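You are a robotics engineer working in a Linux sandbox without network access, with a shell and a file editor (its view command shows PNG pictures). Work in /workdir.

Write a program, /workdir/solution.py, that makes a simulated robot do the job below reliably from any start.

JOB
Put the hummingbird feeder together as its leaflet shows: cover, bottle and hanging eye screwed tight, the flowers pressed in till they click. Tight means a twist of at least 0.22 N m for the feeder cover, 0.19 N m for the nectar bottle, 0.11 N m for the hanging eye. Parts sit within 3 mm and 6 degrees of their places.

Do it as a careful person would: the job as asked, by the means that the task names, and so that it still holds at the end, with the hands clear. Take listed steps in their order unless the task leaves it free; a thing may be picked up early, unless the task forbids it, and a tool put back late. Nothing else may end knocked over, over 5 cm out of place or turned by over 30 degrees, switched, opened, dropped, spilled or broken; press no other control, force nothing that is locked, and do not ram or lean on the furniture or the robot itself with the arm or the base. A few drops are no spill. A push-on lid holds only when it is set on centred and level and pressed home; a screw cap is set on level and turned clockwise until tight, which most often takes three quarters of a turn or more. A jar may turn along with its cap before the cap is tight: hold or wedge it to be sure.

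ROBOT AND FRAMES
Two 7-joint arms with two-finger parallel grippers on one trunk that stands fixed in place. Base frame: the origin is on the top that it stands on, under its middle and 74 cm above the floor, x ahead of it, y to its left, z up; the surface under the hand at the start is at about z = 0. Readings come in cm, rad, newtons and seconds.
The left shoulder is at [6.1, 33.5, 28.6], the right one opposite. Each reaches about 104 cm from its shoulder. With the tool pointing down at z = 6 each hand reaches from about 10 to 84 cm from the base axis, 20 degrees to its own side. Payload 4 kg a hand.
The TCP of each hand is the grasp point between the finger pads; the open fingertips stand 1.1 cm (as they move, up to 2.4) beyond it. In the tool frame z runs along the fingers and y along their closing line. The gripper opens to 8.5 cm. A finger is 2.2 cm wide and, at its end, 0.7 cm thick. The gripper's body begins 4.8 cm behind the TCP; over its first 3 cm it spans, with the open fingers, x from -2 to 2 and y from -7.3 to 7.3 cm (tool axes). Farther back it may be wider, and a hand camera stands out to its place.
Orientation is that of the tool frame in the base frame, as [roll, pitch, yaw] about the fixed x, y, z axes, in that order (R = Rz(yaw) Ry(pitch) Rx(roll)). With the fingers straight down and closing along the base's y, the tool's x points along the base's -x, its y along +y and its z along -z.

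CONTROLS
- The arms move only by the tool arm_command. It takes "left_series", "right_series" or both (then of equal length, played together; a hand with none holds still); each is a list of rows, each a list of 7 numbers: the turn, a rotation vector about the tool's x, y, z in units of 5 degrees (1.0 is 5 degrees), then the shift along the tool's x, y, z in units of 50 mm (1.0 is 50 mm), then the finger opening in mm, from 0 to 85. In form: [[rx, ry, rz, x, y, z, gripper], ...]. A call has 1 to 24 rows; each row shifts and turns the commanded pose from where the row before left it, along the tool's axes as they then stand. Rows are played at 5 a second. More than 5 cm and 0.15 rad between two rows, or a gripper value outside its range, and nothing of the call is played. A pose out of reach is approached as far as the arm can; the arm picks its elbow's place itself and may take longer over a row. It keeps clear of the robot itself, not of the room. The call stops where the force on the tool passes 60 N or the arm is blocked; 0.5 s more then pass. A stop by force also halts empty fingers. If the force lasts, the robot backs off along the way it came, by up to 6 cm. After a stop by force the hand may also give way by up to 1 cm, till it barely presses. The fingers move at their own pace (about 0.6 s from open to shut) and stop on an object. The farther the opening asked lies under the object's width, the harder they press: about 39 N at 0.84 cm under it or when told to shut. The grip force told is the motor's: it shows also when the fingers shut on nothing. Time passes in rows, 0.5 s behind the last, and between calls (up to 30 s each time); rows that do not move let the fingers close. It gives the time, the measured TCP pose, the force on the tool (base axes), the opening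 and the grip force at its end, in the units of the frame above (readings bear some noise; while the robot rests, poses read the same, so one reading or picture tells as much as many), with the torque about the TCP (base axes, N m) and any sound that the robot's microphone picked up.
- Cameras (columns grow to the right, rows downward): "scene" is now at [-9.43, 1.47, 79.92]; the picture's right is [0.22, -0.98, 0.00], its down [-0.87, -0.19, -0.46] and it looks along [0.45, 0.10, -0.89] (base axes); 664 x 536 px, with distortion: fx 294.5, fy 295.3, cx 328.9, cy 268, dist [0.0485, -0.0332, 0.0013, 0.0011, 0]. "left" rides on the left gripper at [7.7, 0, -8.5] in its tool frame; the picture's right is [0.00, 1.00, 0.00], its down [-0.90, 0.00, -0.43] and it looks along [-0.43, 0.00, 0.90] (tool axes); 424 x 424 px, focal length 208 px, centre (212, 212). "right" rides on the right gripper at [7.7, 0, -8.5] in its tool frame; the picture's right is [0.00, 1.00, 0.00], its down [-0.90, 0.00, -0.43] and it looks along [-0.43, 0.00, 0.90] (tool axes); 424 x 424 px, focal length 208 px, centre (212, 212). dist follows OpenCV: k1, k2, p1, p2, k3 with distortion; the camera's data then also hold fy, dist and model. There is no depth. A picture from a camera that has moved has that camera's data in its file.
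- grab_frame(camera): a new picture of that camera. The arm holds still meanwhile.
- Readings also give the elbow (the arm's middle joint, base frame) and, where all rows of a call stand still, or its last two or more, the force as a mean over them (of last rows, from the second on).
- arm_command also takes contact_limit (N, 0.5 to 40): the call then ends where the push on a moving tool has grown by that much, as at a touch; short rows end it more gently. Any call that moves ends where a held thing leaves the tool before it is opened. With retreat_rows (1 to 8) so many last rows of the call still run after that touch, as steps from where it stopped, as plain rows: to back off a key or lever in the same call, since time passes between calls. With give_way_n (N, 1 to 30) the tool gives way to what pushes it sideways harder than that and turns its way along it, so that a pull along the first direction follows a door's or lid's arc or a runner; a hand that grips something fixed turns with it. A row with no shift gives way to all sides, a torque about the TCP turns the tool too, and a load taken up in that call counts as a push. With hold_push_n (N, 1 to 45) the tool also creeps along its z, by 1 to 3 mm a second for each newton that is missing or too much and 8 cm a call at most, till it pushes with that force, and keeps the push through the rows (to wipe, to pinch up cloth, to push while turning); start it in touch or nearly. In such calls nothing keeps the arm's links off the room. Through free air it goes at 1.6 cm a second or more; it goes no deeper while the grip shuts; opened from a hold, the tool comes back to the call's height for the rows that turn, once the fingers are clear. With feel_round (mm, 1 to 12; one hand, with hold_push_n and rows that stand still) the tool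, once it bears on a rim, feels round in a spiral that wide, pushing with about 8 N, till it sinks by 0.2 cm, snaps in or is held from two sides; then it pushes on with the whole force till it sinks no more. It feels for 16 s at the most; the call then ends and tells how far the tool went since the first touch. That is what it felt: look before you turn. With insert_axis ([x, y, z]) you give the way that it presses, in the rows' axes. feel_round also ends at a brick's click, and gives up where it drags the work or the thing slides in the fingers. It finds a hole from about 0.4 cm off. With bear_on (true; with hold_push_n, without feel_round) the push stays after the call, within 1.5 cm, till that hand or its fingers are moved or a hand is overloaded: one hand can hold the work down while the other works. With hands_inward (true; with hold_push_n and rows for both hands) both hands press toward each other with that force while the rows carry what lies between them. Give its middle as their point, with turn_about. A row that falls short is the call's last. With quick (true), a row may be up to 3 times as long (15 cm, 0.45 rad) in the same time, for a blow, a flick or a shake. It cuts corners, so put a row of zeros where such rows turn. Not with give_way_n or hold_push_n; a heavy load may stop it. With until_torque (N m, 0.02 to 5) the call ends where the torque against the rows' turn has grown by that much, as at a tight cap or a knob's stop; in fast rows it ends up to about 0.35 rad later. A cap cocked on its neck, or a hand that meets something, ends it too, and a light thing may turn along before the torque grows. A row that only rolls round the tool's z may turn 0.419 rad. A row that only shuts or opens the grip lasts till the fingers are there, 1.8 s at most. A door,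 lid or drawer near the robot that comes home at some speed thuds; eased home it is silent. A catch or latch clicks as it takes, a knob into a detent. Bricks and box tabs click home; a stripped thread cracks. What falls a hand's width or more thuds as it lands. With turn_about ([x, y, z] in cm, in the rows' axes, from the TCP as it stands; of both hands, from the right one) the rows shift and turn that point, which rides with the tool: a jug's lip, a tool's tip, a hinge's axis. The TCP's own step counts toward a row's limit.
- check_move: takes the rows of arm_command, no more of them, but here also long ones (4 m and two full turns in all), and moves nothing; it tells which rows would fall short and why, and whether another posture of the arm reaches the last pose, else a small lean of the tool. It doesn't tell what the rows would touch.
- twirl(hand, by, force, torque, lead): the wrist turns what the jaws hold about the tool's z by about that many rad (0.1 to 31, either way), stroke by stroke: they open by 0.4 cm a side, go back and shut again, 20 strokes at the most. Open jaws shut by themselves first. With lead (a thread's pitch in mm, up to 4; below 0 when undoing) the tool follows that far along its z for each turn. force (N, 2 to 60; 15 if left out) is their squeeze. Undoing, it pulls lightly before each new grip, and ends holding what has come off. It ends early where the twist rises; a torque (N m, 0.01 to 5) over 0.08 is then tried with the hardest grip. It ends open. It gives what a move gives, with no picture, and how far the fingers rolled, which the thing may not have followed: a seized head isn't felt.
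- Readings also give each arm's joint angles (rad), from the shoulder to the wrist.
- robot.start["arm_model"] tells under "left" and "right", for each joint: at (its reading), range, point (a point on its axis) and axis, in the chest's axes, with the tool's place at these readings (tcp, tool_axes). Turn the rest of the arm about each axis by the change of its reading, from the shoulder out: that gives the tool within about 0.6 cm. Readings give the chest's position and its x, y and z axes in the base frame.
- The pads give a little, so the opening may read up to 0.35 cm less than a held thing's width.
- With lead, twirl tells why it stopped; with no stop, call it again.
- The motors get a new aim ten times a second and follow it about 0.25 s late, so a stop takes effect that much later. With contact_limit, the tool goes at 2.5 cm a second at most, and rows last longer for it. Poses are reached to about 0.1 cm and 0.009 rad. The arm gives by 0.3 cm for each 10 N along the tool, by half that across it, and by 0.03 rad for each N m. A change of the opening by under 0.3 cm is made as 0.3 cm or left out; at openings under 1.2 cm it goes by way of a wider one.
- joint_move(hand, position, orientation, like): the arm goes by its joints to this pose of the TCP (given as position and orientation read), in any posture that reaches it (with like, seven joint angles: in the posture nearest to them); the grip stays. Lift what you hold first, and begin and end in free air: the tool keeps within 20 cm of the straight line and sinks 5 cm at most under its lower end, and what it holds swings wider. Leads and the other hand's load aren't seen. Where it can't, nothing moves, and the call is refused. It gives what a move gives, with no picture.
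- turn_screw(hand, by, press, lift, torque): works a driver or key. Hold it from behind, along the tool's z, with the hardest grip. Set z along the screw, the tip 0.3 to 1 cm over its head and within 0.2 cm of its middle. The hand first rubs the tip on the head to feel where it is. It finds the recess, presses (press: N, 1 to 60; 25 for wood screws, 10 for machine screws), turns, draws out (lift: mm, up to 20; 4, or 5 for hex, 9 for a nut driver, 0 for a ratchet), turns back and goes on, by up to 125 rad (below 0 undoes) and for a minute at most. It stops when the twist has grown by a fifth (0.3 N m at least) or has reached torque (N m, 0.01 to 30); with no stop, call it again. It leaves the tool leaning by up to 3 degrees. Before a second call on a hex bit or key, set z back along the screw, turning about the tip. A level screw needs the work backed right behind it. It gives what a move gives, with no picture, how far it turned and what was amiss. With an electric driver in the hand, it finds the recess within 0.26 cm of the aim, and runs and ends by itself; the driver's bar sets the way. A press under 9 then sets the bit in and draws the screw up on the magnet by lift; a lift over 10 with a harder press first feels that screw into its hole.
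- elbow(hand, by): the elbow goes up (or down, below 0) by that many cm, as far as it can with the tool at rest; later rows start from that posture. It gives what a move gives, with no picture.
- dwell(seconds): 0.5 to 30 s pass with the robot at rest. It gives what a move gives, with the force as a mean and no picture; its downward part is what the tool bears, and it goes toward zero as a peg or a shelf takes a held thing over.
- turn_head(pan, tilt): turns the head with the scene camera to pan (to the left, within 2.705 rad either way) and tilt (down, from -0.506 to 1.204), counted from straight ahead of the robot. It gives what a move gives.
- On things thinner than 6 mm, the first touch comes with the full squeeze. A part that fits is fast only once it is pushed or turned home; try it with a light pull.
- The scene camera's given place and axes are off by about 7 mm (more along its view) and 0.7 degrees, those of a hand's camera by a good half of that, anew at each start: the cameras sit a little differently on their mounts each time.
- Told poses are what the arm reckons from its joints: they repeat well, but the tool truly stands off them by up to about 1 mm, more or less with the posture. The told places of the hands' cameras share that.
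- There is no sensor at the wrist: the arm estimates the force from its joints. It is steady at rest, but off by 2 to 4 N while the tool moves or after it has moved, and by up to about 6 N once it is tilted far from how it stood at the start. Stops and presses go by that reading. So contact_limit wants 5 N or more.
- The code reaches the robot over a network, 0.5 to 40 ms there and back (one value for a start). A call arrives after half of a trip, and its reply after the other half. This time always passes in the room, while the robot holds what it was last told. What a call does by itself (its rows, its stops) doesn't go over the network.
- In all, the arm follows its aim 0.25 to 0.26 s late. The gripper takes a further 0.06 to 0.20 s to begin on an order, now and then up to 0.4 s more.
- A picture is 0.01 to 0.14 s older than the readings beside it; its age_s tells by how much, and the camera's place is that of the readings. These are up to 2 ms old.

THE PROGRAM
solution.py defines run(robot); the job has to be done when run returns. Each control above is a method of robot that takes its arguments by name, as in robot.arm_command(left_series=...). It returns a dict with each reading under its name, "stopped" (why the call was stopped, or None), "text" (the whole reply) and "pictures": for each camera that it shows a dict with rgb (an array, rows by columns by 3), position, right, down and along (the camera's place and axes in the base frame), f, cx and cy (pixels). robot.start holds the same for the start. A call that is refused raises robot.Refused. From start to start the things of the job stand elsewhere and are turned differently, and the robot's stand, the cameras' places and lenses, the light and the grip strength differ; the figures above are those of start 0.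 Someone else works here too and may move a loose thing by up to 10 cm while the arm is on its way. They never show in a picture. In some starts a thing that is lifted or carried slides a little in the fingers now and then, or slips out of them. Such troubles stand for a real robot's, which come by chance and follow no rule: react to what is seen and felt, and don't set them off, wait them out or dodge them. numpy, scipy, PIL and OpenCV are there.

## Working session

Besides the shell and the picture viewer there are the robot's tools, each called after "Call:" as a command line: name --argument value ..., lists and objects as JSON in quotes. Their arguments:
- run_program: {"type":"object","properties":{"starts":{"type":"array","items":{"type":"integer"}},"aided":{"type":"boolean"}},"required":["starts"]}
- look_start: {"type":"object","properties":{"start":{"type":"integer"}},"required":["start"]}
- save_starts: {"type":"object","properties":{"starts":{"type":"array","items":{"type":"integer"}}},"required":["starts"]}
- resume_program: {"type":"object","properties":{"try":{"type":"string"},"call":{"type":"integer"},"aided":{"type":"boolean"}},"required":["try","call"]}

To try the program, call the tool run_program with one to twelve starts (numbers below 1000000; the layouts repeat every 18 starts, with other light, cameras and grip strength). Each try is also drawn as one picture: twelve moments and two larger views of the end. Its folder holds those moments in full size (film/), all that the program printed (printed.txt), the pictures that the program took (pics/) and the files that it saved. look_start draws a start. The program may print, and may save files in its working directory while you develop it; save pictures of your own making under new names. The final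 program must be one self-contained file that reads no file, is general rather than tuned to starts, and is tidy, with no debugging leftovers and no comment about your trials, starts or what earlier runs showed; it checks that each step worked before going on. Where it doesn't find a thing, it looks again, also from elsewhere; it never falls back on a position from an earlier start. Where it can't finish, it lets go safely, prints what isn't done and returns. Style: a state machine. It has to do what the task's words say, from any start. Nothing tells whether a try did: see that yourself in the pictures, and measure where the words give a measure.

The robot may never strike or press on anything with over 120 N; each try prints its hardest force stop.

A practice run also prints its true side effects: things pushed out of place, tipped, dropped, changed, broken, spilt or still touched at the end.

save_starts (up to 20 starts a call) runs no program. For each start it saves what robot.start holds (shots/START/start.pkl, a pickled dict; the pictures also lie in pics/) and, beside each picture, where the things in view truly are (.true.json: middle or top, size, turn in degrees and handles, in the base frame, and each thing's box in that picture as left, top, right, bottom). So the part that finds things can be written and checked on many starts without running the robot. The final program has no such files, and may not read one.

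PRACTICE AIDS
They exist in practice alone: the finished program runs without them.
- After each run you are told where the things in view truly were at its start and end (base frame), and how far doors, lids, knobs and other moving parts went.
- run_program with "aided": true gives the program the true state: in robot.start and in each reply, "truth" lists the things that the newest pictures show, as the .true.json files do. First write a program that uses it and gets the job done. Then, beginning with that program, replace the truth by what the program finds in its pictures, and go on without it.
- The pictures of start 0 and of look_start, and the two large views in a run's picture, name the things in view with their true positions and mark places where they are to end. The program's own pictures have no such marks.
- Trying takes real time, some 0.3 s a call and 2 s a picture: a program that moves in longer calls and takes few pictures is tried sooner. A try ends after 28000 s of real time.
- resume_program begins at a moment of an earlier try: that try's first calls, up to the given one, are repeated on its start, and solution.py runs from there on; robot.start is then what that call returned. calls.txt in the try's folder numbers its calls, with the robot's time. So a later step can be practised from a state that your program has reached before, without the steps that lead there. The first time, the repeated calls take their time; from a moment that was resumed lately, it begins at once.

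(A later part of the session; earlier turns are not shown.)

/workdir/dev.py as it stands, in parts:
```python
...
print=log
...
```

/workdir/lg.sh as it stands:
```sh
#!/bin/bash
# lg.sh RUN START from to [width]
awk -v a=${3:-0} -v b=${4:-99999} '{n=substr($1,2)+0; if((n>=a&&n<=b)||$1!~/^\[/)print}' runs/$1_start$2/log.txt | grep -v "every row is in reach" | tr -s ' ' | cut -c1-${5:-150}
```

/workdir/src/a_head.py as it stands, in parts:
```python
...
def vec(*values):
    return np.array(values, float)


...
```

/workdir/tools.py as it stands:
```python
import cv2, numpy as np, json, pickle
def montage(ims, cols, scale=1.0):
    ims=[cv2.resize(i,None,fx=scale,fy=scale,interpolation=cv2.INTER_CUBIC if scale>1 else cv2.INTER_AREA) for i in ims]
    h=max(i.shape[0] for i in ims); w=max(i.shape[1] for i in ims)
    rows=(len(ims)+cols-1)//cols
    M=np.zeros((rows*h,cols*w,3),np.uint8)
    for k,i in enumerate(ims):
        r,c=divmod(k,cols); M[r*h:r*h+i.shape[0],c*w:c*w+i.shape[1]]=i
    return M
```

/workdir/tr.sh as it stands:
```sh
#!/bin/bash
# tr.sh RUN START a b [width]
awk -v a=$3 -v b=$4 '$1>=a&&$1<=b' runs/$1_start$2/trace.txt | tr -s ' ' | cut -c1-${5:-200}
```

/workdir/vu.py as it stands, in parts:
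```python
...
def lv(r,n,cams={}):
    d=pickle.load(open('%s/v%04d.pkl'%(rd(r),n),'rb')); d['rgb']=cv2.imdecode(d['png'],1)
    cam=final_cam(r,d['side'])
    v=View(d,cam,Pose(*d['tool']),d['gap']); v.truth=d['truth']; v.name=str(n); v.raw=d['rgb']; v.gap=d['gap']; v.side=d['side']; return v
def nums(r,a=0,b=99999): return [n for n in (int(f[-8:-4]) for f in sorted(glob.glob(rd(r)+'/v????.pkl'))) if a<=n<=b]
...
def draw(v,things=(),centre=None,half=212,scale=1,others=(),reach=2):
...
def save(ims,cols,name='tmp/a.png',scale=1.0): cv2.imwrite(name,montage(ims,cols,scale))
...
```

Call:
run_program --starts '[28,29,23,24,27,30]' --aided true

```text
start 28: the program ran to its end; ended at 1083 s after 610 calls; force stops 0; side effects: none; picture: runs/029_start28/film.png
truly, at the start (base frame, cm): perch ring middle [42.5, 47.1, 1.4], turned 179.0 degrees; ant moat middle [33.5, 6.6, 2.0], turned 116.0 degrees; feeder cover middle [19.2, -7.0, 2.6], turned -156.0 degrees; feeding flower middle [24.7, 47.5, 2.1], turned 1.0 degrees; feeding flower middle [21.7, 32.4, 2.1], turned -83.0 degrees; feeding flower middle [21.6, 37.2, 2.1], turned 150.0 degrees; feeding flower middle [21.0, 51.7, 2.1], turned -36.0 degrees; feeding flower middle [20.5, 21.8, 2.1], turned 168.0 degrees; nectar bottle middle [52.6, -7.6, 3.8], turned 85.0 degrees; hanging eye middle [45.7, -6.0, 1.6], turned -92.0 degrees; orange t-shirt middle [41.9, 68.2, 3.8], its own corners (two of the hem, then the upper outer ends) [[40.4, 66.2, 0.5], [41.2, 71.3, 0.6], [38.4, 76.6, 0.5], [47.0, 63.6, 0.5]], the middle of its top edge [41.5, 70.8, 7.4], 18% lying open; wash basket middle [36.9, 69.0, 2.8], turned -90.0 degrees; dryer ball middle [24.7, 64.5, 3.2], turned -90.0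 degrees; teal board middle [35.9, 21.0, 1.3], turned -90.0 degrees; nectar basin middle [31.4, 23.5, 2.6], turned -90.0 degrees; hummingbird feeder leaflet middle [63.3, 21.0, 13.3], turned -90.0 degrees
truly, at the end (base frame, cm): perch ring middle [31.8, 24.1, 2.0], turned 166.0 degrees; ant moat middle [31.9, 24.1, 19.1], turned 114.0 degrees; feeder cover middle [31.8, 24.1, 5.0], turned -149.0 degrees; feeding flower middle [31.4, 19.8, 4.7], turned -81.0 degrees; feeding flower middle [34.6, 27.3, 4.7], turned -32.0 degrees; feeding flower middle [35.8, 22.4, 4.7], turned 176.0 degrees; feeding flower middle [29.6, 27.7, 4.7], turned -10.0 degrees; feeding flower middle [27.6, 23.1, 4.7], turned 171.0 degrees; nectar bottle middle [31.8, 24.1, 13.1], turned 73.0 degrees; hanging eye middle [31.8, 24.1, 22.6], turned -42.0 degrees; dryer ball middle [24.7, 64.5, 3.2], turned -90.0 degrees; orange t-shirt middle [41.9, 68.2, 3.8], its own corners (two of the hem, then the upper outer ends) [[40.4, 66.2, 0.5], [41.2, 71.3, 0.6], [38.4, 76.6, 0.5], [47.0, 63.6, 0.5]], the middle of its top edge [41.5, 70.8, 7.4], 18% lying open; wash basket middle [36.9, 69.0, 2.8], turned -90.0 degrees
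[390 656s] setback: the fingers shut to 2.11 cm at the hanging eye
[610 1083s] the feeder is put together

start 29: the program ran to its end; ended at 1180 s after 701 calls; force stops 0; side effects: none; picture: runs/029_start29/film.png
truly, at the start (base frame, cm): perch ring middle [37.5, 29.5, 1.4], turned -90.0 degrees; ant moat middle [33.9, -17.2, 2.0], turned -90.0 degrees; feeder cover middle [22.5, -16.6, 2.6], turned -82.0 degrees; feeding flower middle [14.4, 9.1, 2.1], turned 167.0 degrees; feeding flower middle [15.7, 32.5, 2.1], turned 131.0 degrees; feeding flower middle [15.5, -4.9, 2.1], turned -60.0 degrees; feeding flower middle [12.2, 25.8, 1.2], turned -89.0 degrees; feeding flower middle [18.9, 39.3, 2.1], turned 133.0 degrees; nectar bottle middle [46.3, -18.8, 3.7], turned 74.0 degrees; hanging eye middle [48.8, -26.3, 0.9], turned -9.0 degrees; orange t-shirt middle [36.9, 53.2, 3.8], its own corners (two of the hem, then the upper outer ends) [[35.4, 51.2, 0.5], [36.2, 56.4, 0.6], [33.3, 61.6, 0.5], [42.0, 48.6, 0.5]], the middle of its top edge [36.5, 55.8, 7.4], 18% lying open; hummingbird feeder leaflet middle [58.3, 6.0, 13.3], turned -90.0 degrees; wash basket middle [31.9, 54.0, 2.8], turned -90.0 degrees; teal board middle [30.9, 6.0, 1.3], turned -90.0 degrees; nectar basin middle [26.4, 8.5, 2.6], turned -90.0 degrees; citrus press middle [85.0, 19.1, 27.5], turned 0.0 degrees
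truly, at the end (base frame, cm): perch ring middle [26.0, 9.2, 2.0], turned 165.0 degrees; ant moat middle [26.1, 9.2, 19.1], turned -86.0 degrees; feeder cover middle [26.0, 9.2, 5.0], turned -87.0 degrees; feeding flower middle [24.5, 13.2, 4.7], turned 164.0 degrees; feeding flower middle [29.6, 6.8, 4.7], turned 135.0 degrees; feeding flower middle [24.8, 5.1, 4.7], turned -68.0 degrees; feeding flower middle [21.7, 9.0, 4.7], turned 168.0 degrees; nectar bottle middle [26.0, 9.2, 13.1], turned 91.0 degrees; hanging eye middle [26.0, 9.2, 22.6], turned 172.0 degrees; orange t-shirt middle [36.9, 53.2, 3.8], its own corners (two of the hem, then the upper outer ends) [[35.4, 51.2, 0.5], [36.2, 56.4, 0.6], [33.3, 61.6, 0.5], [42.0, 48.6, 0.5]], the middle of its top edge [36.5, 55.8, 7.4], 18% lying open; wash basket middle [31.9, 54.0, 2.8], turned -90.0 degrees; wooden tray middle [19.0, -38.0, 1.6], turned -90.0 degrees; folded teal t-shirt middle [39.0, -41.3, 3.1], turned -89.0 degrees; folded blue t-shirt middle [38.8, -41.0, 1.0], turned -91.0 degrees
truly, parts that move: press lever turns from -85 (shut) to 13 (open) degrees: -85 at the start, -85 to -85 on the way, -85 at the end
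[701 1180s] the feeder is put together

start 23: the program ran to its end; ended at 1325 s after 660 calls; force stops 0; side effects: none; picture: runs/029_start23/film.png
truly, at the start (base frame, cm): perch ring middle [37.5, 29.5, 1.4], turned -90.0 degrees; ant moat middle [33.9, -17.2, 2.0], turned -90.0 degrees; feeder cover middle [22.0, -14.0, 2.6], turned 84.0 degrees; feeding flower middle [16.2, 33.9, 2.1], turned -35.0 degrees; feeding flower middle [15.3, 22.6, 2.1], turned -85.0 degrees; feeding flower middle [17.1, 12.3, 2.1], turned -30.0 degrees; feeding flower middle [26.2, -2.2, 2.1], turned -100.0 degrees; feeding flower middle [13.4, 28.9, 1.2], turned -24.0 degrees; nectar bottle middle [42.4, -24.0, 9.3], turned -90.0 degrees; hanging eye middle [48.7, -18.6, 1.1], turned -108.0 degrees; hummingbird feeder leaflet middle [58.3, 6.0, 13.3], turned -90.0 degrees; nectar basin middle [26.4, 8.5, 2.6], turned -90.0 degrees; teal board middle [30.9, 6.0, 1.3], turned -90.0 degrees; orange t-shirt middle [36.9, 53.2, 3.8], its own corners (two of the hem, then the upper outer ends) [[35.4, 51.2, 0.5], [36.2, 56.4, 0.6], [33.3, 61.6, 0.5], [42.0, 48.6, 0.5]], the middle of its top edge [36.5, 55.8, 7.4], 18% lying open; dryer ball middle [19.7, 49.5, 3.2], turned -90.0 degrees; wash basket middle [31.9, 54.0, 2.8], turned -90.0 degrees
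truly, at the end (base frame, cm): perch ring middle [26.4, 8.7, 2.0], turned 172.0 degrees; ant moat middle [26.5, 8.7, 19.1], turned -91.0 degrees; feeder cover middle [26.4, 8.7, 5.0], turned 78.0 degrees; feeding flower middle [28.6, 12.4, 4.7], turned 30.0 degrees; feeding flower middle [26.9, 4.4, 4.7], turned -54.0 degrees; feeding flower middle [22.5, 6.9, 4.7], turned 151.0 degrees; feeding flower middle [23.5, 11.9, 4.7], turned -30.0 degrees; nectar bottle middle [26.4, 8.7, 13.1], turned 63.0 degrees; hanging eye middle [48.8, -18.6, 1.1], turned -109.0 degrees; orange t-shirt middle [36.9, 53.2, 3.8], its own corners (two of the hem, then the upper outer ends) [[35.4, 51.2, 0.5], [36.2, 56.4, 0.6], [33.3, 61.6, 0.5], [42.0, 48.6, 0.5]], the middle of its top edge [36.5, 55.8, 7.4], 18% lying open; wash basket middle [31.9, 54.0, 2.8], turned -90.0 degrees; folded teal t-shirt middle [39.0, -41.3, 3.1], turned -89.0 degrees; wooden tray middle [19.0, -38.0, 1.6], turned -90.0 degrees; folded blue t-shirt middle [38.8, -41.0, 1.0], turned -91.0 degrees
[97 233s] setback: the perch ring does not sit in its place
[478 873s] setback: no arm gets to the hanging eye
[542 1045s] setback: the hanging eye does not come into a useful grip
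[628 1239s] setback: the hanging eye does not come into a useful grip
[656 1309s] setback: no free way for the left arm
[660 1325s] not done: set the hanging eye on, screw the hanging eye tight

start 24: the program ran to its end; ended at 965 s after 583 calls; force stops 0; side effects: none; picture: runs/029_start24/film.png
truly, at the start (base frame, cm): perch ring middle [37.5, 29.5, 1.4], turned -90.0 degrees; ant moat middle [30.6, -17.5, 2.0], turned -124.0 degrees; feeder cover middle [15.5, -9.7, 2.6], turned -157.0 degrees; feeding flower middle [18.2, 32.1, 2.1], turned -45.0 degrees; feeding flower middle [15.0, 37.4, 2.1], turned -35.0 degrees; feeding flower middle [13.3, 30.5, 1.2], turned 66.0 degrees; feeding flower middle [13.3, 11.7, 1.2], turned -131.0 degrees; feeding flower middle [17.9, 20.5, 2.1], turned 69.0 degrees; nectar bottle middle [42.4, -24.0, 9.3], turned -90.0 degrees; hanging eye middle [40.7, -18.9, 1.6], turned 12.0 degrees; orange t-shirt middle [36.9, 53.2, 3.8], its own corners (two of the hem, then the upper outer ends) [[35.4, 51.2, 0.5], [36.2, 56.3, 0.6], [33.4, 61.6, 0.5], [42.0, 48.6, 0.5]], the middle of its top edge [36.5, 55.8, 7.4], 18% lying open; wash basket middle [31.9, 54.0, 2.8], turned -90.0 degrees; hummingbird feeder leaflet middle [58.3, 6.0, 13.3], turned -90.0 degrees; teal board middle [30.9, 6.0, 1.3], turned -90.0 degrees; nectar basin middle [26.4, 8.5, 2.6], turned -90.0 degrees; dryer ball middle [19.7, 49.5, 3.2], turned -90.0 degrees
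truly, at the end (base frame, cm): perch ring middle [26.9, 9.2, 2.0], turned -169.0 degrees; ant moat middle [26.9, 9.1, 19.1], turned -120.0 degrees; feeder cover middle [26.9, 9.1, 5.0], turned -131.0 degrees; feeding flower middle [27.9, 4.9, 4.7], turned 124.0 degrees; feeding flower middle [23.2, 6.9, 4.7], turned -1.0 degrees; feeding flower middle [23.7, 11.9, 4.7], turned 59.0 degrees; feeding flower middle [31.2, 8.8, 4.7], turned -120.0 degrees; feeding flower middle [28.6, 13.1, 4.7], turned 120.0 degrees; nectar bottle middle [26.9, 9.1, 13.1], turned 105.0 degrees; hanging eye middle [26.9, 9.1, 22.6], turned -55.0 degrees; dryer ball middle [19.7, 49.5, 3.2], turned -90.0 degrees; orange t-shirt middle [36.9, 53.2, 3.8], its own corners (two of the hem, then the upper outer ends) [[35.4, 51.2, 0.5], [36.2, 56.3, 0.6], [33.4, 61.6, 0.5], [42.0, 48.6, 0.5]], the middle of its top edge [36.5, 55.8, 7.4], 18% lying open; wash basket middle [31.9, 54.0, 2.8], turned -90.0 degrees; folded teal t-shirt middle [39.0, -41.3, 3.1], turned -89.0 degrees; wooden tray middle [19.0, -38.0, 1.6], turned -90.0 degrees; folded blue t-shirt middle [38.8, -41.0, 1.0], turned -91.0 degrees
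[80 159s] setback: the perch ring does not sit in its place
[583 965s] the feeder is put together

start 27: the program ran to its end; ended at 954 s after 568 calls; force stops 0; side effects: none; picture: runs/029_start27/film.png
truly, at the start (base frame, cm): perch ring middle [37.5, 29.5, 1.4], turned -90.0 degrees; ant moat middle [33.9, -17.2, 2.0], turned -90.0 degrees; feeder cover middle [21.0, -16.9, 2.6], turned 109.0 degrees; feeding flower middle [13.5, 26.4, 1.2], turned -144.0 degrees; feeding flower middle [18.0, 37.0, 2.1], turned 142.0 degrees; feeding flower middle [15.3, 12.4, 2.1], turned 134.0 degrees; feeding flower middle [26.2, -2.5, 2.1], turned -124.0 degrees; feeding flower middle [14.2, 18.9, 2.1], turned 60.0 degrees; nectar bottle middle [42.4, -24.0, 9.3], turned -90.0 degrees; hanging eye middle [41.2, -18.0, 1.6], turned 113.0 degrees; hummingbird feeder leaflet middle [58.3, 6.0, 13.3], turned -90.0 degrees; teal board middle [30.9, 6.0, 1.3], turned -90.0 degrees; orange t-shirt middle [36.9, 53.2, 3.8], its own corners (two of the hem, then the upper outer ends) [[35.4, 51.2, 0.5], [36.2, 56.4, 0.6], [33.3, 61.6, 0.5], [42.0, 48.6, 0.5]], the middle of its top edge [36.5, 55.8, 7.4], 18% lying open; nectar basin middle [26.4, 8.5, 2.6], turned -90.0 degrees; wash basket middle [31.9, 54.0, 2.8], turned -90.0 degrees; citrus press middle [85.0, 19.1, 27.5], turned 0.0 degrees
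truly, at the end (base frame, cm): perch ring middle [27.0, 8.5, 2.0], turned -43.0 degrees; ant moat middle [26.9, 8.5, 19.1], turned -93.0 degrees; feeder cover middle [27.0, 8.6, 5.0], turned 109.0 degrees; feeding flower middle [29.5, 5.1, 4.7], turned -144.0 degrees; feeding flower middle [22.9, 9.9, 4.7], turned 166.0 degrees; feeding flower middle [26.9, 12.9, 4.7], turned 94.0 degrees; feeding flower middle [24.5, 5.1, 4.7], turned -161.0 degrees; feeding flower middle [31.0, 10.0, 4.7], turned 88.0 degrees; nectar bottle middle [27.0, 8.6, 13.1], turned 93.0 degrees; hanging eye middle [27.0, 8.6, 22.6], turned -60.0 degrees; dryer ball middle [19.7, 49.5, 3.2], turned -90.0 degrees; orange t-shirt middle [36.9, 53.2, 3.8], its own corners (two of the hem, then the upper outer ends) [[35.4, 51.2, 0.5], [36.2, 56.4, 0.6], [33.3, 61.6, 0.5], [42.0, 48.6, 0.5]], the middle of its top edge [36.5, 55.8, 7.4], 18% lying open; wash basket middle [31.9, 54.0, 2.8], turned -90.0 degrees; folded teal t-shirt middle [39.0, -41.3, 3.1], turned -89.0 degrees; wooden tray middle [19.0, -38.0, 1.6], turned -90.0 degrees; folded blue t-shirt middle [38.8, -41.0, 1.0], turned -91.0 degrees
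[568 954s] the feeder is put together

start 30: the program ran to its end; ended at 914 s after 575 calls; force stops 0; side effects: none; picture: runs/029_start30/film.png
truly, at the start (base frame, cm): perch ring middle [37.5, 29.5, 1.4], turned -90.0 degrees; ant moat middle [31.2, -20.7, 2.0], turned -6.0 degrees; feeder cover middle [17.5, -8.5, 2.6], turned 55.0 degrees; feeding flower middle [14.2, 37.1, 2.1], turned -141.0 degrees; feeding flower middle [16.8, 32.5, 2.1], turned 149.0 degrees; feeding flower middle [12.1, 24.6, 1.2], turned -54.0 degrees; feeding flower middle [18.1, 26.1, 2.1], turned -46.0 degrees; feeding flower middle [14.5, 17.3, 2.1], turned 160.0 degrees; nectar bottle middle [42.4, -24.0, 9.3], turned -90.0 degrees; hanging eye middle [42.4, -17.5, 1.6], turned -119.0 degrees; orange t-shirt middle [36.9, 53.2, 3.8], its own corners (two of the hem, then the upper outer ends) [[35.4, 51.2, 0.5], [36.2, 56.3, 0.6], [33.4, 61.6, 0.5], [42.0, 48.6, 0.5]], the middle of its top edge [36.5, 55.8, 7.4], 18% lying open; teal board middle [30.9, 6.0, 1.3], turned -90.0 degrees; nectar basin middle [26.4, 8.5, 2.6], turned -90.0 degrees; hummingbird feeder leaflet middle [58.6, 8.8, 13.3], turned -91.0 degrees; wash basket middle [31.9, 54.0, 2.8], turned -90.0 degrees; dryer ball middle [19.7, 49.5, 3.2], turned -90.0 degrees
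truly, at the end (base frame, cm): perch ring middle [26.4, 8.2, 2.0], turned -128.0 degrees; ant moat middle [26.5, 8.1, 19.1], turned -12.0 degrees; feeder cover middle [26.4, 8.2, 5.0], turned 39.0 degrees; feeding flower middle [26.2, 12.5, 4.7], turned 180.0 degrees; feeding flower middle [24.1, 4.6, 4.7], turned -141.0 degrees; feeding flower middle [22.3, 9.3, 4.7], turned -58.0 degrees; feeding flower middle [30.5, 9.7, 4.7], turned -58.0 degrees; feeding flower middle [29.2, 4.9, 4.7], turned 156.0 degrees; nectar bottle middle [26.4, 8.2, 13.1], turned 56.0 degrees; hanging eye middle [26.4, 8.2, 22.6], turned -75.0 degrees; dryer ball middle [19.7, 49.5, 3.2], turned -90.0 degrees; orange t-shirt middle [36.9, 53.2, 3.8], its own corners (two of the hem, then the upper outer ends) [[35.4, 51.2, 0.5], [36.2, 56.3, 0.6], [33.4, 61.6, 0.5], [42.0, 48.6, 0.5]], the middle of its top edge [36.5, 55.8, 7.4], 18% lying open; wash basket middle [31.9, 54.0, 2.8], turned -90.0 degrees; folded teal t-shirt middle [39.0, -41.3, 3.1], turned -89.0 degrees; wooden tray middle [19.0, -38.0, 1.6], turned -90.0 degrees; folded blue t-shirt middle [38.8, -41.0, 1.0], turned -91.0 degrees
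[575 914s] the feeder is put together
```

```bash
cd /workdir; ./lg.sh 029 23 470 660 | grep -v "noway\|step:" | cut -c1-140 | head -70; echo; ./lg.sh 029 23 55 100 | grep -v "noway\|step:"; ./lg.sh 029 24 50 110 | grep -v "noway\|step:\|stock"
```

```text
[473 860s] seen eye [ 48.68 -18.68 1.13] lean 82 ERR [-0.12 -0.08 0.03] t82 moved 0.67 score 0.61
[478 873s] seen eye [ 48.71 -18.68 1.08] lean 82 ERR [-0.09 -0.08 -0.02] t82 moved 0.09 score 0.54
[478 873s] setback: no arm gets to the hanging eye
[510 958s] seen feeder [26.45 8.64 2.63] lean 0 ERR [ 0.05 -0.06 0.03] t0 moved 0.09 score 0.68
[510 958s] on feeder moat [26.49 8.64 19.07] lean 1 ERR [-0.01 -0.06 -0.03] t0 share 0.99
[510 958s] on feeder eye [26.46 8.62 23.4 ] lean 0 ERR [-22.34 27.22 22.3 ] t82 share 0.04
[510 958s] read ['perch ring', 'feeder cover', 'nectar bottle', 'ant moat'] {2: True, 0: True, 1: True, 4: True, 3: True}
[510 958s] stock eye [ 48.78 -18.87 0.91] lean 81 ERR [-0.02 -0.27 -0.19] t82 0.50
[515 975s] seen eye [ 48.69 -18.7 1.07] lean 81 ERR [-0.11 -0.1 -0.03] t82 moved 0.32 score 0.57
[519 985s] seen eye [ 48.69 -18.72 0.97] lean 81 ERR [-0.11 -0.12 -0.13] t82 moved 0.15 score 0.59
[524 1000s] seen eye [ 48.66 -18.76 1.23] lean 82 ERR [-0.14 -0.16 0.13] t82 moved 0.30 score 0.57
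[528 1009s] seen eye [ 48.65 -18.69 0.98] lean 80 ERR [-0.15 -0.09 -0.12] t82 moved 0.34 score 0.60
[534 1028s] seen eye [ 48.66 -18.69 1.04] lean 82 ERR [-0.14 -0.09 -0.06] t82 moved 0.14 score 0.55
[538 1036s] seen eye [ 48.68 -18.73 1.13] lean 82 ERR [-0.12 -0.13 0.03] t82 moved 0.13 score 0.53
[542 1045s] seen eye [ 48.67 -18.71 1.16] lean 84 ERR [-0.13 -0.11 0.06] t82 moved 0.11 score 0.59
[542 1045s] setback: the hanging eye does not come into a useful grip
[577 1107s] seen feeder [26.37 8.64 2.56] lean 0 ERR [-0.03 -0.06 -0.04] t0 moved 0.06 score 0.72
[577 1107s] on feeder moat [26.39 8.73 18.86] lean 1 ERR [-0.11 0.03 -0.24] t0 share 0.86
[577 1107s] on feeder eye [26.4 8.61 23.05] lean 0 ERR [-22.4 27.21 21.95] t82 share 0.01
[577 1107s] read ['perch ring', 'feeder cover', 'nectar bottle', 'ant moat'] {2: True, 0: True, 1: True, 4: True, 3: True}
[577 1107s] stock eye [ 48.84 -18.81 0.7 ] lean 101 ERR [ 0.04 -0.21 -0.4 ] t82 0.44
[596 1160s] stock eye [ 48.78 -18.7 1.04] lean 83 ERR [-0.02 -0.1 -0.06] t82 0.58
[600 1171s] seen eye [ 48.67 -18.71 1.21] lean 87 ERR [-0.13 -0.11 0.11] t82 moved 0.35 score 0.55
[604 1182s] plan right hanging eye tilt 1.76 h 2.33 cost 3.45 tool z [ 0.06 0.79 -0.61] to spot
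[604 1182s] seen eye [ 48.63 -18.67 1.13] lean 83 ERR [-0.17 -0.07 0.03] t82 moved 0.24 score 0.49
[606 1183s] seen eye [ 48.63 -18.66 1.12] lean 84 ERR [-0.17 -0.06 0.02] t82 moved 0.06 score 0.52
[610 1194s] seen eye [ 48.67 -18.7 0.94] lean 82 ERR [-0.13 -0.1 -0.16] t82 moved 0.28 score 0.56
[615 1208s] seen eye [ 48.66 -18.7 1.19] lean 83 ERR [-0.14 -0.1 0.09] t82 moved 0.31 score 0.55
[619 1217s] seen eye [ 48.65 -18.69 1.04] lean 80 ERR [-0.15 -0.09 -0.06] t82 moved 0.26 score 0.60
[624 1230s] seen eye [ 48.69 -18.7 1.06] lean 82 ERR [-0.11 -0.1 -0.04] t82 moved 0.12 score 0.54
[628 1239s] seen eye [ 48.69 -18.74 1.2 ] lean 84 ERR [-0.11 -0.14 0.1 ] t82 moved 0.25 score 0.58
[628 1239s] setback: the hanging eye does not come into a useful grip
[654 1300s] seen feeder [26.39 8.66 2.57] lean 0 ERR [-0.01 -0.04 -0.03] t0 moved 0.05 score 0.73
[654 1300s] on feeder moat [26.45 8.67 19.11] lean 0 ERR [-0.05 -0.03 0.01] t0 share 0.98
[654 1300s] on feeder eye [26.4 8.67 23.15] lean 0 ERR [-22.4 27.27 22.05] t82 share 0.10
[654 1300s] read ['perch ring', 'feeder cover', 'nectar bottle', 'ant moat'] {2: True, 0: True, 1: True, 4: True, 3: True}
[654 1300s] stock eye [ 48.64 -18.88 0.79] lean 73 ERR [-0.16 -0.28 -0.31] t82 0.51
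[656 1309s] setback: no free way for the left arm
[660 1325s] not done: set the hanging eye on, screw the hanging eye tight
[660 1325s] cpu 198.02

[62 173s] stock ring [37.45 29.43 1.42] lean 0 ERR [-0.05 -0.07 0.02] t0 0.82
[62 173s] stock cover [ 21.99 -14.05 2.58] lean 0 ERR [-0.01 -0.05 -0.02] t0 0.66
[62 173s] stock bottle [ 42.4 -24.04 9.23] lean 0 ERR [-0. -0.04 -0.07] t0 0.60
[62 173s] stock moat [ 33.89 -17.34 1.71] lean 3 ERR [-0.01 -0.14 -0.29] t0 0.84
[62 173s] stock flower [15.3 22.51 2.14] lean 0 ERR [-0. -0.09 0.04] t0 0.68
[62 173s] stock flower [26.16 -2.19 2.12] lean 0 ERR [-0.04 0.01 0.02] t0 0.65
[62 173s] stock flower [17.12 12.22 2.11] lean 0 ERR [ 0.02 -0.08 0.01] t0 0.65
[62 173s] stock flower [16.16 33.81 2.09] lean 0 ERR [-0.04 -0.09 -0.01] t0 0.55
[62 173s] stock flower [13.35 28.84 1.2 ] lean 0 ERR [-0.05 -0.06 -0. ] t0 0.54
[62 173s] stock eye [ 48.89 -18.9 0.74] lean 83 ERR [ 0.19 -0.3 -0.36] t82 0.54
[68 196s] plan right perch ring tilt 0.00 h 0.60 cost 0.59 tool z [ 0. 0. -1.] to feeder
[68 196s] seen ring [37.48 29.42 1.38] lean 0 ERR [-0.02 -0.08 -0.02] t0 moved 0.06 score 0.80
[70 198s] seen ring [37.45 29.42 1.36] lean 0 ERR [-0.05 -0.08 -0.04] t0 moved 0.05 score 0.75
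[76 204s] gap 0.52
[78 205s] held ring [37.75 29.12 5.39] lean 1 ERR [ 0.05 -0.08 -0.21] t0 ch [-0.35 -0.11 0.21] 0.8d TRUE [-0.27 8.08 2.31]
[81 209s] held ring [23.58 5.54 9.27] lean 0 ERR [-0.02 -0.06 -0.23] t0 ch [0.05 0. 0.02] 0.2d TRUE [-0.24 8.03 2.31]
[81 209s] seen feeder [26.38 8.49 2.59] lean 0 ERR [-0.02 -0.01 -0.01] t0 moved 0.05 score 0.96
[83 210s] held ring [26.42 8.52 6.45] lean 1 ERR [ 0.02 -0.08 -0.15] t1 ch [-0.08 0.02 -0.01] 1.0d TRUE [-0.35 8. 2.38]
[83 210s] seen feeder [26.37 8.49 2.6 ] lean 0 ERR [-0.03 -0.01 0. ] t0 moved 0.01 score 0.97
[90 218s] lowered [0.43] at [ 0.06 -0.04 0.43] tool z [ 0. -0.01 -1. ]
[97 233s] seen feeder [26.33 8.55 2.62] lean 0 ERR [-0.07 0.05 0.02] t0 moved 0.08 score 0.29
[97 233s] on feeder ring [26.39 8.45 3.44] lean 6 ERR [-0.01 -0.05 -0.06] t7 share 0.93
[97 233s] setback: the perch ring does not sit in its place
[50 127s] plan right perch ring tilt 0.00 h 0.60 cost 0.30 tool z [-0. 0. -1.] to feeder
[50 127s] seen ring [37.43 29.55 1.4 ] lean 0 ERR [-0.07 0.05 0. ] t0 moved 0.05 score 0.82
[52 128s] seen ring [37.41 29.56 1.38] lean 0 ERR [-0.09 0.06 -0.02] t0 moved 0.04 score 0.76
[60 136s] gap 0.53
[62 137s] held ring [37.67 29.18 5.47] lean 0 ERR [-0.03 0.08 -0.13] t0 ch [-0.33 -0.04 0.04] 0.1d TRUE [-0.4 8.07 2.22]
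[65 141s] held ring [23.54 5.71 9.11] lean 1 ERR [ 0.04 0.01 -0.19] t0 ch [-0.05 -0.03 0.05] 0.6d TRUE [-0.41 8.06 2.2 ]
[65 141s] seen feeder [26.31 8.61 2.59] lean 0 ERR [-0.09 0.11 -0.01] t0 moved 0.05 score 0.94
[67 142s] held ring [26.33 8.61 6.32] lean 1 ERR [ 0.03 0.01 -0.18] t1 ch [-0.01 0.02 -0. ] 0.8d TRUE [-0.42 8.09 2.22]
[67 142s] seen feeder [26.35 8.6 2.59] lean 0 ERR [-0.05 0.1 -0.01] t0 moved 0.05 score 0.97
[74 151s] lowered [0.39] at [ 0.1 -0.1 0.39] tool z [-0. -0.01 -1. ]
[80 159s] seen feeder [26.28 8.7 2.63] lean 0 ERR [-0.12 0.2 0.03] t0 moved 0.13 score 0.31
[80 159s] on feeder ring [26.34 8.59 2.83] lean 1 ERR [-0.06 0.09 -0.77] t7 share 0.44
[80 159s] setback: the perch ring does not sit in its place
[104 209s] seen feeder [26.3 8.85 2.62] lean 0 ERR [-0.1 0.35 0.02] t0 moved 0.51 score 0.34
[104 209s] on feeder ring [26.27 8.56 3.46] lean 5 ERR [-0.13 0.06 -0.14] t7 share 0.94
[104 209s] on feeder cover [26.25 8.58 4.72] lean 1 ERR [10.75 18.28 2.12] t0 share 0.44
[104 209s] read ['perch ring'] {}
[107 222s] plan left feeder cover tilt 0.00 h 2.60 cost 1.03 tool z [ 0. 0.01 -1. ] to feeder
[107 222s] seen cover [15.34 -9.66 2.6 ] lean 0 ERR [-0.16 0.04 0. ] t0 moved 0.16 score 0.82
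[109 223s] seen cover [15.34 -9.67 2.62] lean 0 ERR [-0.16 0.03 0.02] t0 moved 0.02 score 0.80
```

```bash
cd /workdir; ./lg.sh 029 28 380 480 | grep -v "noway\|step:" | cut -c1-140;  ./lg.sh 029 29 0 999 | grep "plan.*eye\|held eye\|lowered" | tail -9
```

```text
[381 646s] seen eye [45.69 -5.97 1.6 ] lean 101 ERR [-0.01 0.03 -0. ] t101 moved 0.03 score 0.78
[390 656s] setback: the fingers shut to 2.11 cm at the hanging eye
[418 722s] seen feeder [31.52 23.71 2.58] lean 0 ERR [ 0.02 0.01 -0.02] t0 moved 0.05 score 0.75
[418 722s] on feeder moat [31.6 23.74 19.04] lean 0 ERR [-0. 0.04 -0.06] t0 share 0.94
[418 722s] on feeder eye [31.61 23.75 23.22] lean 0 ERR [-13.49 29.45 21.62] t99 share 0.10
[418 722s] read ['perch ring', 'feeder cover', 'nectar bottle', 'ant moat'] {3: True, 2: True, 0: True, 1: True, 4: True}
[418 722s] stock eye [45.15 -5.7 1.6 ] lean 101 ERR [0.05 0. 0. ] t99 0.75
[421 734s] plan left hanging eye tilt 1.76 h 2.33 cost 2.66 tool z [ 0. 0.09 -1. ] to spot
[421 734s] seen eye [45.09 -5.67 1.6 ] lean 101 ERR [-0.01 0.03 -0. ] t99 moved 0.08 score 0.87
[423 736s] seen eye [45.1 -5.67 1.56] lean 99 ERR [ 0. 0.03 -0.04] t99 moved 0.10 score 0.82
[430 743s] gap 4.71
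[432 745s] held eye [45.12 -5.6 6.81] lean 99 ERR [0.02 0. 0.01] t99 ch [ 0.1 -0. 0.01] 1.2d TRUE [ 0.05 -0.1 1.63]
[440 752s] lowered [-0.23] at [-0.03 -0.02 -0.23] tool z [ 0. -0. -1.]
[445 763s] plan left hanging eye tilt -1.57 h 0.80 cost 3.48 tool z [ 0.18 0.06 -0.98] to feeder
[445 763s] seen eye [37.91 3.07 1.6 ] lean 101 ERR [ 0.01 -0.03 -0. ] t101 moved 0.15 score 0.87
[447 764s] seen eye [37.91 3.07 1.6 ] lean 101 ERR [ 0.01 -0.03 0. ] t101 moved 0.03 score 0.80
[452 770s] gap 1.61
[454 772s] held eye [37.93 3.04 6.93] lean 100 ERR [0.03 0.04 0.03] t101 ch [-0.01 -0.01 0. ] 0.6d TRUE [-1.64 0.04 1.85]
[459 782s] held eye [31.49 19.76 28.28] lean 0 ERR [-0.01 0.16 -0.02] t1 ch [-0. 0. -0.07] 0.0d TRUE [-1.63 0.05 1.91]
[459 782s] seen feeder [31.59 23.92 2.6 ] lean 0 ERR [0.09 0.22 0. ] t0 moved 0.19 score 0.83
[461 783s] held eye [31.75 23.96 25.41] lean 0 ERR [0.05 0.16 0.01] t1 ch [ 0.01 0.01 -0.01] 0.0d TRUE [-1.59 -0. 1.91]
[461 783s] seen feeder [31.58 23.94 2.6 ] lean 0 ERR [ 0.08 0.24 -0. ] t0 moved 0.02 score 0.82
[468 790s] lowered [0.01] at [-0.03 -0.04 0.01] tool z [-0.26 -0.97 -0.01]
[473 798s] plan left hanging eye tilt 0.00 h 3.30 cost 0.08 tool z [-0. 0.01 -1. ] to
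[473 798s] seen feeder [31.54 23.73 2.61] lean 0 ERR [0.04 0.03 0.01] t0 moved 0.19 score 0.70
[475 799s] seen feeder [31.55 23.73 2.61] lean 0 ERR [0.05 0.03 0.01] t0 moved 0.02 score 0.71
[475 799s] on feeder eye [31.58 23.68 23.21] lean 0 ERR [ 0.08 -0.02 0.01] t0 share 0.77
[503 801s] lowered [-0.12] at [ 0.01 0.07 -0.12] tool z [ 0.01 -0. -1. ]
[521 843s] plan right hanging eye tilt -1.57 h 0.80 cost 3.07 tool z [-0.07 0.12 -0.99] to feeder
[536 883s] plan left hanging eye tilt 1.76 h 2.33 cost 2.87 tool z [ 0.73 -0.15 -0.66] to spot
[545 908s] plan right hanging eye tilt -1.57 h 0.80 cost 3.95 tool z [-0.23 0.2 -0.95] to feeder
[552 915s] held eye [ 48.54 -26.25 6.86] lean 102 ERR [ 0.04 0.15 -0.04] t88 ch [ 0.02 0. -0.01] 1.0d TRUE [-1.72 -0.04 2.03]
[557 926s] held eye [25.98 12.75 28.24] lean 12 ERR [ 0.08 -0.15 -0.16] t14 ch [ 0.08 -0.01 0.21] 11.9d TRUE [-1.61 0.02 1.98]
[559 927s] held eye [25.93 9.13 25.63] lean 0 ERR [ 0.03 -0.17 -0.07] t2 ch [-0.01 0.01 0.01] 0.4d TRUE [-1.57 -0.02 1.98]
[577 945s] lowered [0.49, 0.47, -0.13] at [ 0.02 -0.19 -0.13] tool z [-0.49 0.85 -0.18]
[582 953s] plan right hanging eye tilt 0.00 h 3.30 cost 0.07 tool z [ 0.01 -0. -1. ] to
```

```bash
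cd /workdir; ./tr.sh 029 23 84 94 220; ./tr.sh 029 28 382 390 220; ./lg.sh 029 23 97 150 | grep -v "noway\|step:\|stock" | head -20; cat > u21.py <<'E'
from vu import *
ims=[]
r='029_start23'
print(nums(r,78,100))
for n in nums(r,83,97): ims.append(draw(lv(r,n)))
for n in (604,606,610): ims.append(draw(lv(r,n),[],vec(48.8,-18.6,1),106,2))
save(ims,3,scale=1.3)
E
python3 u21.py
```

```text
84 210.7 arm_c r n1 sum [ 0.1 -1.05 0.2 0.01 -0.03 1.19] g0 {} p[20.9 14.45 7.68] o[3.13 0. 0.78] F[1.6 1.3 0.8] T[-0.21 0.36 0.06] gap 0.52 
85 211.4 arm_c r n1 sum [-0.24 -0.24 -0.08 0.06 -0.03 0. ] g0 {} p[20.9 14.62 7.7 ] o[3.13 0.01 0.79] F[ 1.5 -0.5 -1.6] T[0.02 0.39 0.03] gap 0.52 
86 212.2 arm_c r n1 sum [ 0.03 0.11 0.03 -0.04 0.06 0.02] g0 {} p[20.9 14.46 7.62] o[3.13 0.01 0.78] F[ 0.8 0.3 -0.8] T[-0.05 0.26 0.11] gap 0.52 
87 212.9 arm_c r n1 sum [ 0.02 0.08 -0.04 0.03 -0.01 -0.03] g0 {} p[20.91 14.48 7.64] o[3.13 0.01 0.78] F[ 0.7 0.3 -0.7] T[-0.05 0.25 0.11] gap 0.52 
88 213.6 arm_c r n1 sum [ 0.02 0.08 -0.04 0.02 -0.01 -0.02] g0 {} p[20.9 14.61 7.74] o[3.13 0.01 0.79] F[1.7 0.3 0.2] T[0.01 0.46 0.06] gap 0.52 
89 214.4 arm_c r n1 sum [ 0.02 0.08 0.02 -0.02 0.04 0.03] g0 {} p[21. 14.45 7.7 ] o[3.13 0. 0.78] F[1.3 0.5 0.3] T[-0.22 0.39 0.02] gap 0.52 
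90 218.3 arm_c r n24 sum [-0.28 -0.12 -0.07 0.02 -0.14 4.63] g0 {'contact_limit': 6.0} p[20.99 14.48 4.85] o[3.13 0.01 0.78] F[ 1. -0.4 0.7] T[-0.25 0.16 -0.04] gap 0.56 stopped in row 17 (right hand): the force on the t
91 219.8 arm_c r n1 sum [0. 0. 0. 0. 0. 0.] g14 {} p[20.87 14.58 4.84] o[3.13 0.01 0.79] F[ 1.1 -0.5 -0.5] T[ 0. 0.35 -0.02] gap 1.4 
92 221.1 arm_c r n4 sum [ 0. 0. 0. 0. 0. -4.5] g14 {} p[20.83 14.6 9.39] o[3.13 0. 0.79] F[1.6 0. 0.3] T[-0.22 0.31 0.12] gap 1.4 
93 222.3 arm_c r n3 sum [ 0.89 0.23 0.32 -1.44 8.27 -3.52] g85 {} p[25.63 7.81 13. ] o[ 3.14 -0. 0.78] F[ 1.1 1.6 -0.1] T[-0.51 0.26 -0.02] gap 8.48 
382 648.2 arm_c r n7 sum [-0.21 0.03 -0.43 0.02 -0.02 2.77] g58 {'contact_limit': 8} p[45.82 -6.31 3.16] o[-3.14 -0.17 1.57] F[ 1.3 -2.4 -1.7] T[0.21 0.05 0.31] gap 5.8 
383 648.9 arm_c r n1 sum [-0.21 -0.09 -0.43 0.07 -0.06 -0.02] g58 {} p[45.8 -6.29 3.22] o[ 3.13 -0.17 1.58] F[ 0.8 -1.6 -2.5] T[0.11 0.09 0.19] gap 5.8 
384 649.7 arm_c r n1 sum [ 0.38 0.2 0.19 0.04 -0.04 0.04] g58 {} p[45.75 -6.18 3.16] o[-3.14 -0.17 1.58] F[-0.3 -1.3 -1.9] T[ 0.08 -0.1 0.19] gap 5.8 
385 650.4 arm_c r n1 sum [-0.21 -0.06 0.05 -0.04 0. -0.03] g58 {} p[45.71 -6.29 3.2 ] o[-3.14 -0.17 1.58] F[ 0.5 0.2 -3.4] T[-0.11 0.12 0.14] gap 5.8 
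386 651.2 arm_c r n1 sum [-0.15 -0.04 0.04 0.02 0.02 0.01] g58 {} p[45.69 -6.27 3.14] o[ 3.13 -0.17 1.58] F[ 0.2 0.4 -2. ] T[-0.13 0.1 0.13] gap 5.8 
387 651.9 arm_c r n1 sum [ 0.13 0.1 0.09 0.02 0.03 -0.02] g58 {} p[45.78 -6.22 3.16] o[ 3.13 -0.17 1.58] F[-1. 0.4 -1.7] T[-0.19 -0.1 0.11] gap 5.8 
388 652.7 arm_c r n1 sum [ 0.13 0.1 0.09 -0.01 -0.01 -0.02] g58 {} p[45.76 -6.23 3.21] o[ 3.14 -0.17 1.58] F[ 0.5 0.4 -1.3] T[-0.23 0.15 0.19] gap 5.8 
389 654.4 arm_c r n1 sum [0. 0. 0. 0. 0. 0.] g0 {} p[46.37 -6.07 4.28] o[ 3.13 -0.18 1.58] F[ 2.8 1.2 16.1] T[ 0.09 -0.1 0. ] gap 2.11 
390 656.1 arm_c r n1 sum [0. 0. 0. 0. 0. 0.] g58 {} p[46.34 -6.1 4.28] o[ 3.13 -0.18 1.58] F[-0.9 0.3 -1.8] T[-0.21 -0.09 0.04] gap 5.83 
[97 233s] seen feeder [26.33 8.55 2.62] lean 0 ERR [-0.07 0.05 0.02] t0 moved 0.08 score 0.29
[97 233s] on feeder ring [26.39 8.45 3.44] lean 6 ERR [-0.01 -0.05 -0.06] t7 share 0.93
[97 233s] setback: the perch ring does not sit in its place
[123 284s] seen feeder [26.22 8.43 2.63] lean 0 ERR [-0.18 -0.07 0.03] t0 moved 0.24 score 0.32
[123 284s] on feeder ring [26.36 8.47 3.41] lean 5 ERR [-0.04 -0.03 -0.09] t7 share 0.94
[123 284s] on feeder cover [26.31 8.48 4.86] lean 0 ERR [ 4.31 22.48 2.26] t0 share 0.50
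[123 284s] read ['perch ring'] {}
[78, 81, 83, 94, 97]
```

View /workdir/tmp/a.png

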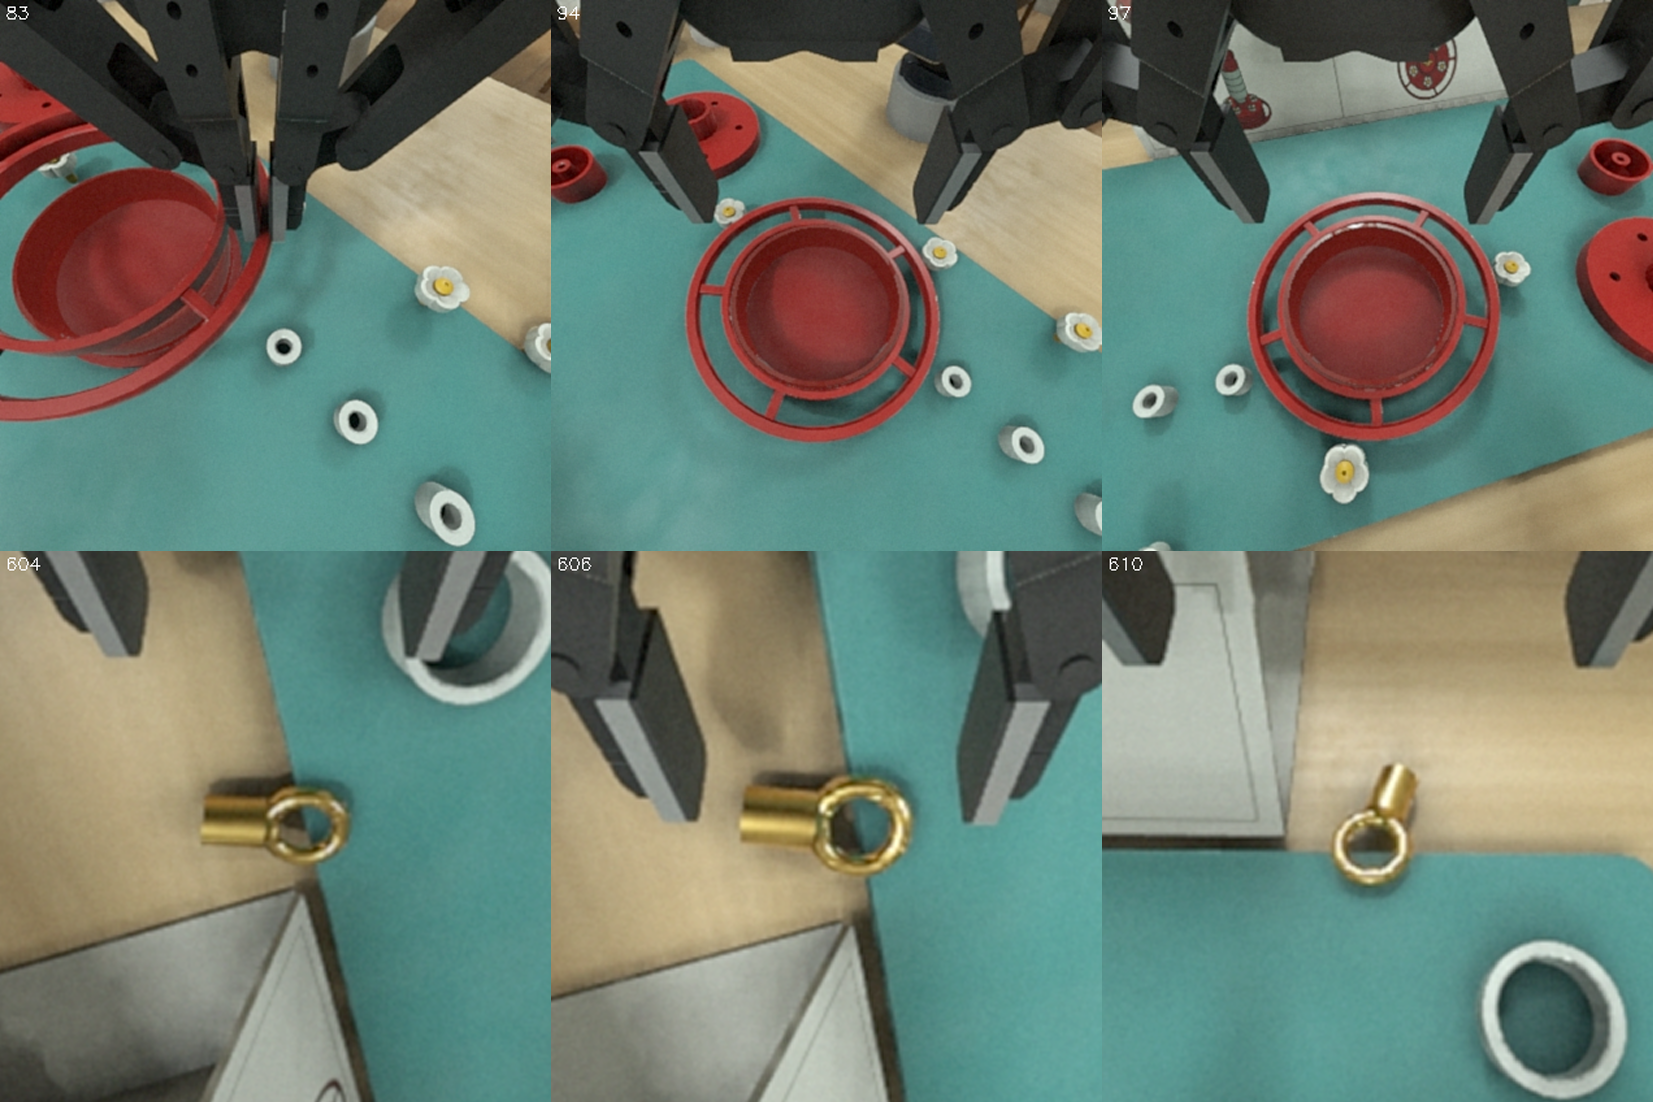

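```bash
cd /workdir; for d in runs/02[789]_start*; do echo -n "${d:5} "; awk '/held ring/{h=$0} /seen feeder/{f=$0} /lowered/&&h&&!done{print h; print f; print $0; done=1}' $d/log.txt | tr -s ' ' | sed -E 's/.*lean ([0-9]+) ERR (\[[^]]*\]) (t[0-9]+) ch.*TRUE (.*)/held L\1 \2 \3 \4/; s/.*seen feeder.*ERR (\[[^]]*\]).*/feeder \1/; s/.*lowered (.*) tool z(.*)/low \1\2/' | tr '\n' ' '; echo; done
```

```text
027_start1 held L0 [-0.09 -0.09 -0.29] t3 [-0.45 -8.1 2.79] feeder [ 0.01 -0.11 -0.01] low [-0.49] at [-0.05 0.17 -0.49] [-0.02 -0.02 -1. ] 
027_start15 held L0 [ 0.11 -0.07 -0.05] t1 [-0.15 8.04 2.29] feeder [ 0.09 -0.04 0.02] low [-0.16] at [-0.03 0.09 -0.16] [ 0. -0. -1.] 
027_start17 held L0 [ 0.09 -0.01 -0.18] t0 [-0.19 8.05 2.26] feeder [ 0.03 -0.05 -0.02] low [-0.09] at [ 0.03 -0.01 -0.09] [ 0.01 -0. -1. ] 
027_start2 held L0 [-0.08 0.01 -0.11] t0 [-0.3 -8.11 2.26] feeder [-0.04 0.08 -0.01] low [-0.06] at [ 0.05 -0.03 -0.06] [-0.01 -0.01 -1. ] 
027_start4 held L1 [-0. -0.11 -0.17] t1 [-0.24 8.06 2.2 ] feeder [-0.07 -0.08 -0.04] low [-0.06] at [-0.02 -0. -0.06] [-0. -0.01 -1. ] 
027_start8 held L1 [-0.07 -0.09 -0.01] t1 [-0.4 -8.06 2.22] feeder [-0.08 -0.04 0.02] low [-0.03] at [ 0.02 0.02 -0.03] [ 0.01 0.01 -1. ] 
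028_start1 held L0 [ 0.09 -0.12 -0.13] t0 [-0.4 -8.18 2.23] feeder [ 0.04 -0.14 -0.01] low [-0.11] at [ 0.05 0.03 -0.11] [-0. -0.01 -1. ] 
028_start10 held L0 [-0.04 0.15 -0.13] t0 [-0.08 8.09 2.29] feeder [-0.04 0.12 -0.03] low [-0.14] at [ 0.01 0.06 -0.14] [-0. 0.02 -1. ] 
028_start11 held L0 [ 0.13 0.01 -0.07] t1 [-0.47 7.99 2.28] feeder [0.07 0.05 0.01] low [-0.16] at [ 0.01 -0.02 -0.16] [-0. -0. -1.] 
028_start2 held L0 [ 0.02 0.06 -0.1 ] t0 [-0.35 -8.07 2.29] feeder [ 0.03 0.05 -0.02] low [-0.11] at [-0.01 0.04 -0.11] [-0.01 -0.01 -1. ] 
028_start3 held L1 [-0.02 0.02 -0.09] t0 [-0.34 -8.12 2.31] feeder [0. 0.02 0. ] low [-0.11] at [ 0. -0.03 -0.11] [-0.01 -0.01 -1. ] 
028_start7 held L1 [-0.02 0.02 -0.17] t1 [-0.42 8.09 2.21] feeder [-0.11 0.04 -0. ] low [-0.17] at [-0.03 -0.04 -0.17] [ 0. -0. -1.] 
029_start23 held L1 [ 0.02 -0.08 -0.15] t1 [-0.35 8. 2.38] feeder [-0.03 -0.01 0. ] low [0.43] at [ 0.06 -0.04 0.43] [ 0. -0.01 -1. ] 
029_start24 held L1 [ 0.03 0.01 -0.18] t1 [-0.42 8.09 2.22] feeder [-0.05 0.1 -0.01] low [0.39] at [ 0.1 -0.1 0.39] [-0. -0.01 -1. ] 
029_start27 held L1 [-0.08 0.02 -0.16] t1 [-0.2 -8.06 2.26] feeder [-0.06 -0. -0.02] low [-0.1] at [ 0.04 0.06 -0.1 ] [-0.01 -0.01 -1. ] 
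029_start28 held L1 [-0.02 0.07 -0.16] t0 [-0.07 8.08 2.29] feeder [ 0.05 0.06 -0.02] low [-0.11] at [-0.01 0.05 -0.11] [-0. 0.01 -1. ] 
029_start29 held L0 [-0.13 0.01 -0.2 ] t0 [-0.25 8.16 2.14] feeder [-0.2 0.08 0.01] low [0.35] at [ 0.06 -0.04 0.35] [-0. -0. -1.] 
029_start30 held L0 [-0.04 -0.04 -0.09] t1 [-0.38 8.09 2.24] feeder [-0.08 0.01 -0.01] low [-0.12] at [-0.01 0.02 -0.12] [-0. 0. -1.] 
```

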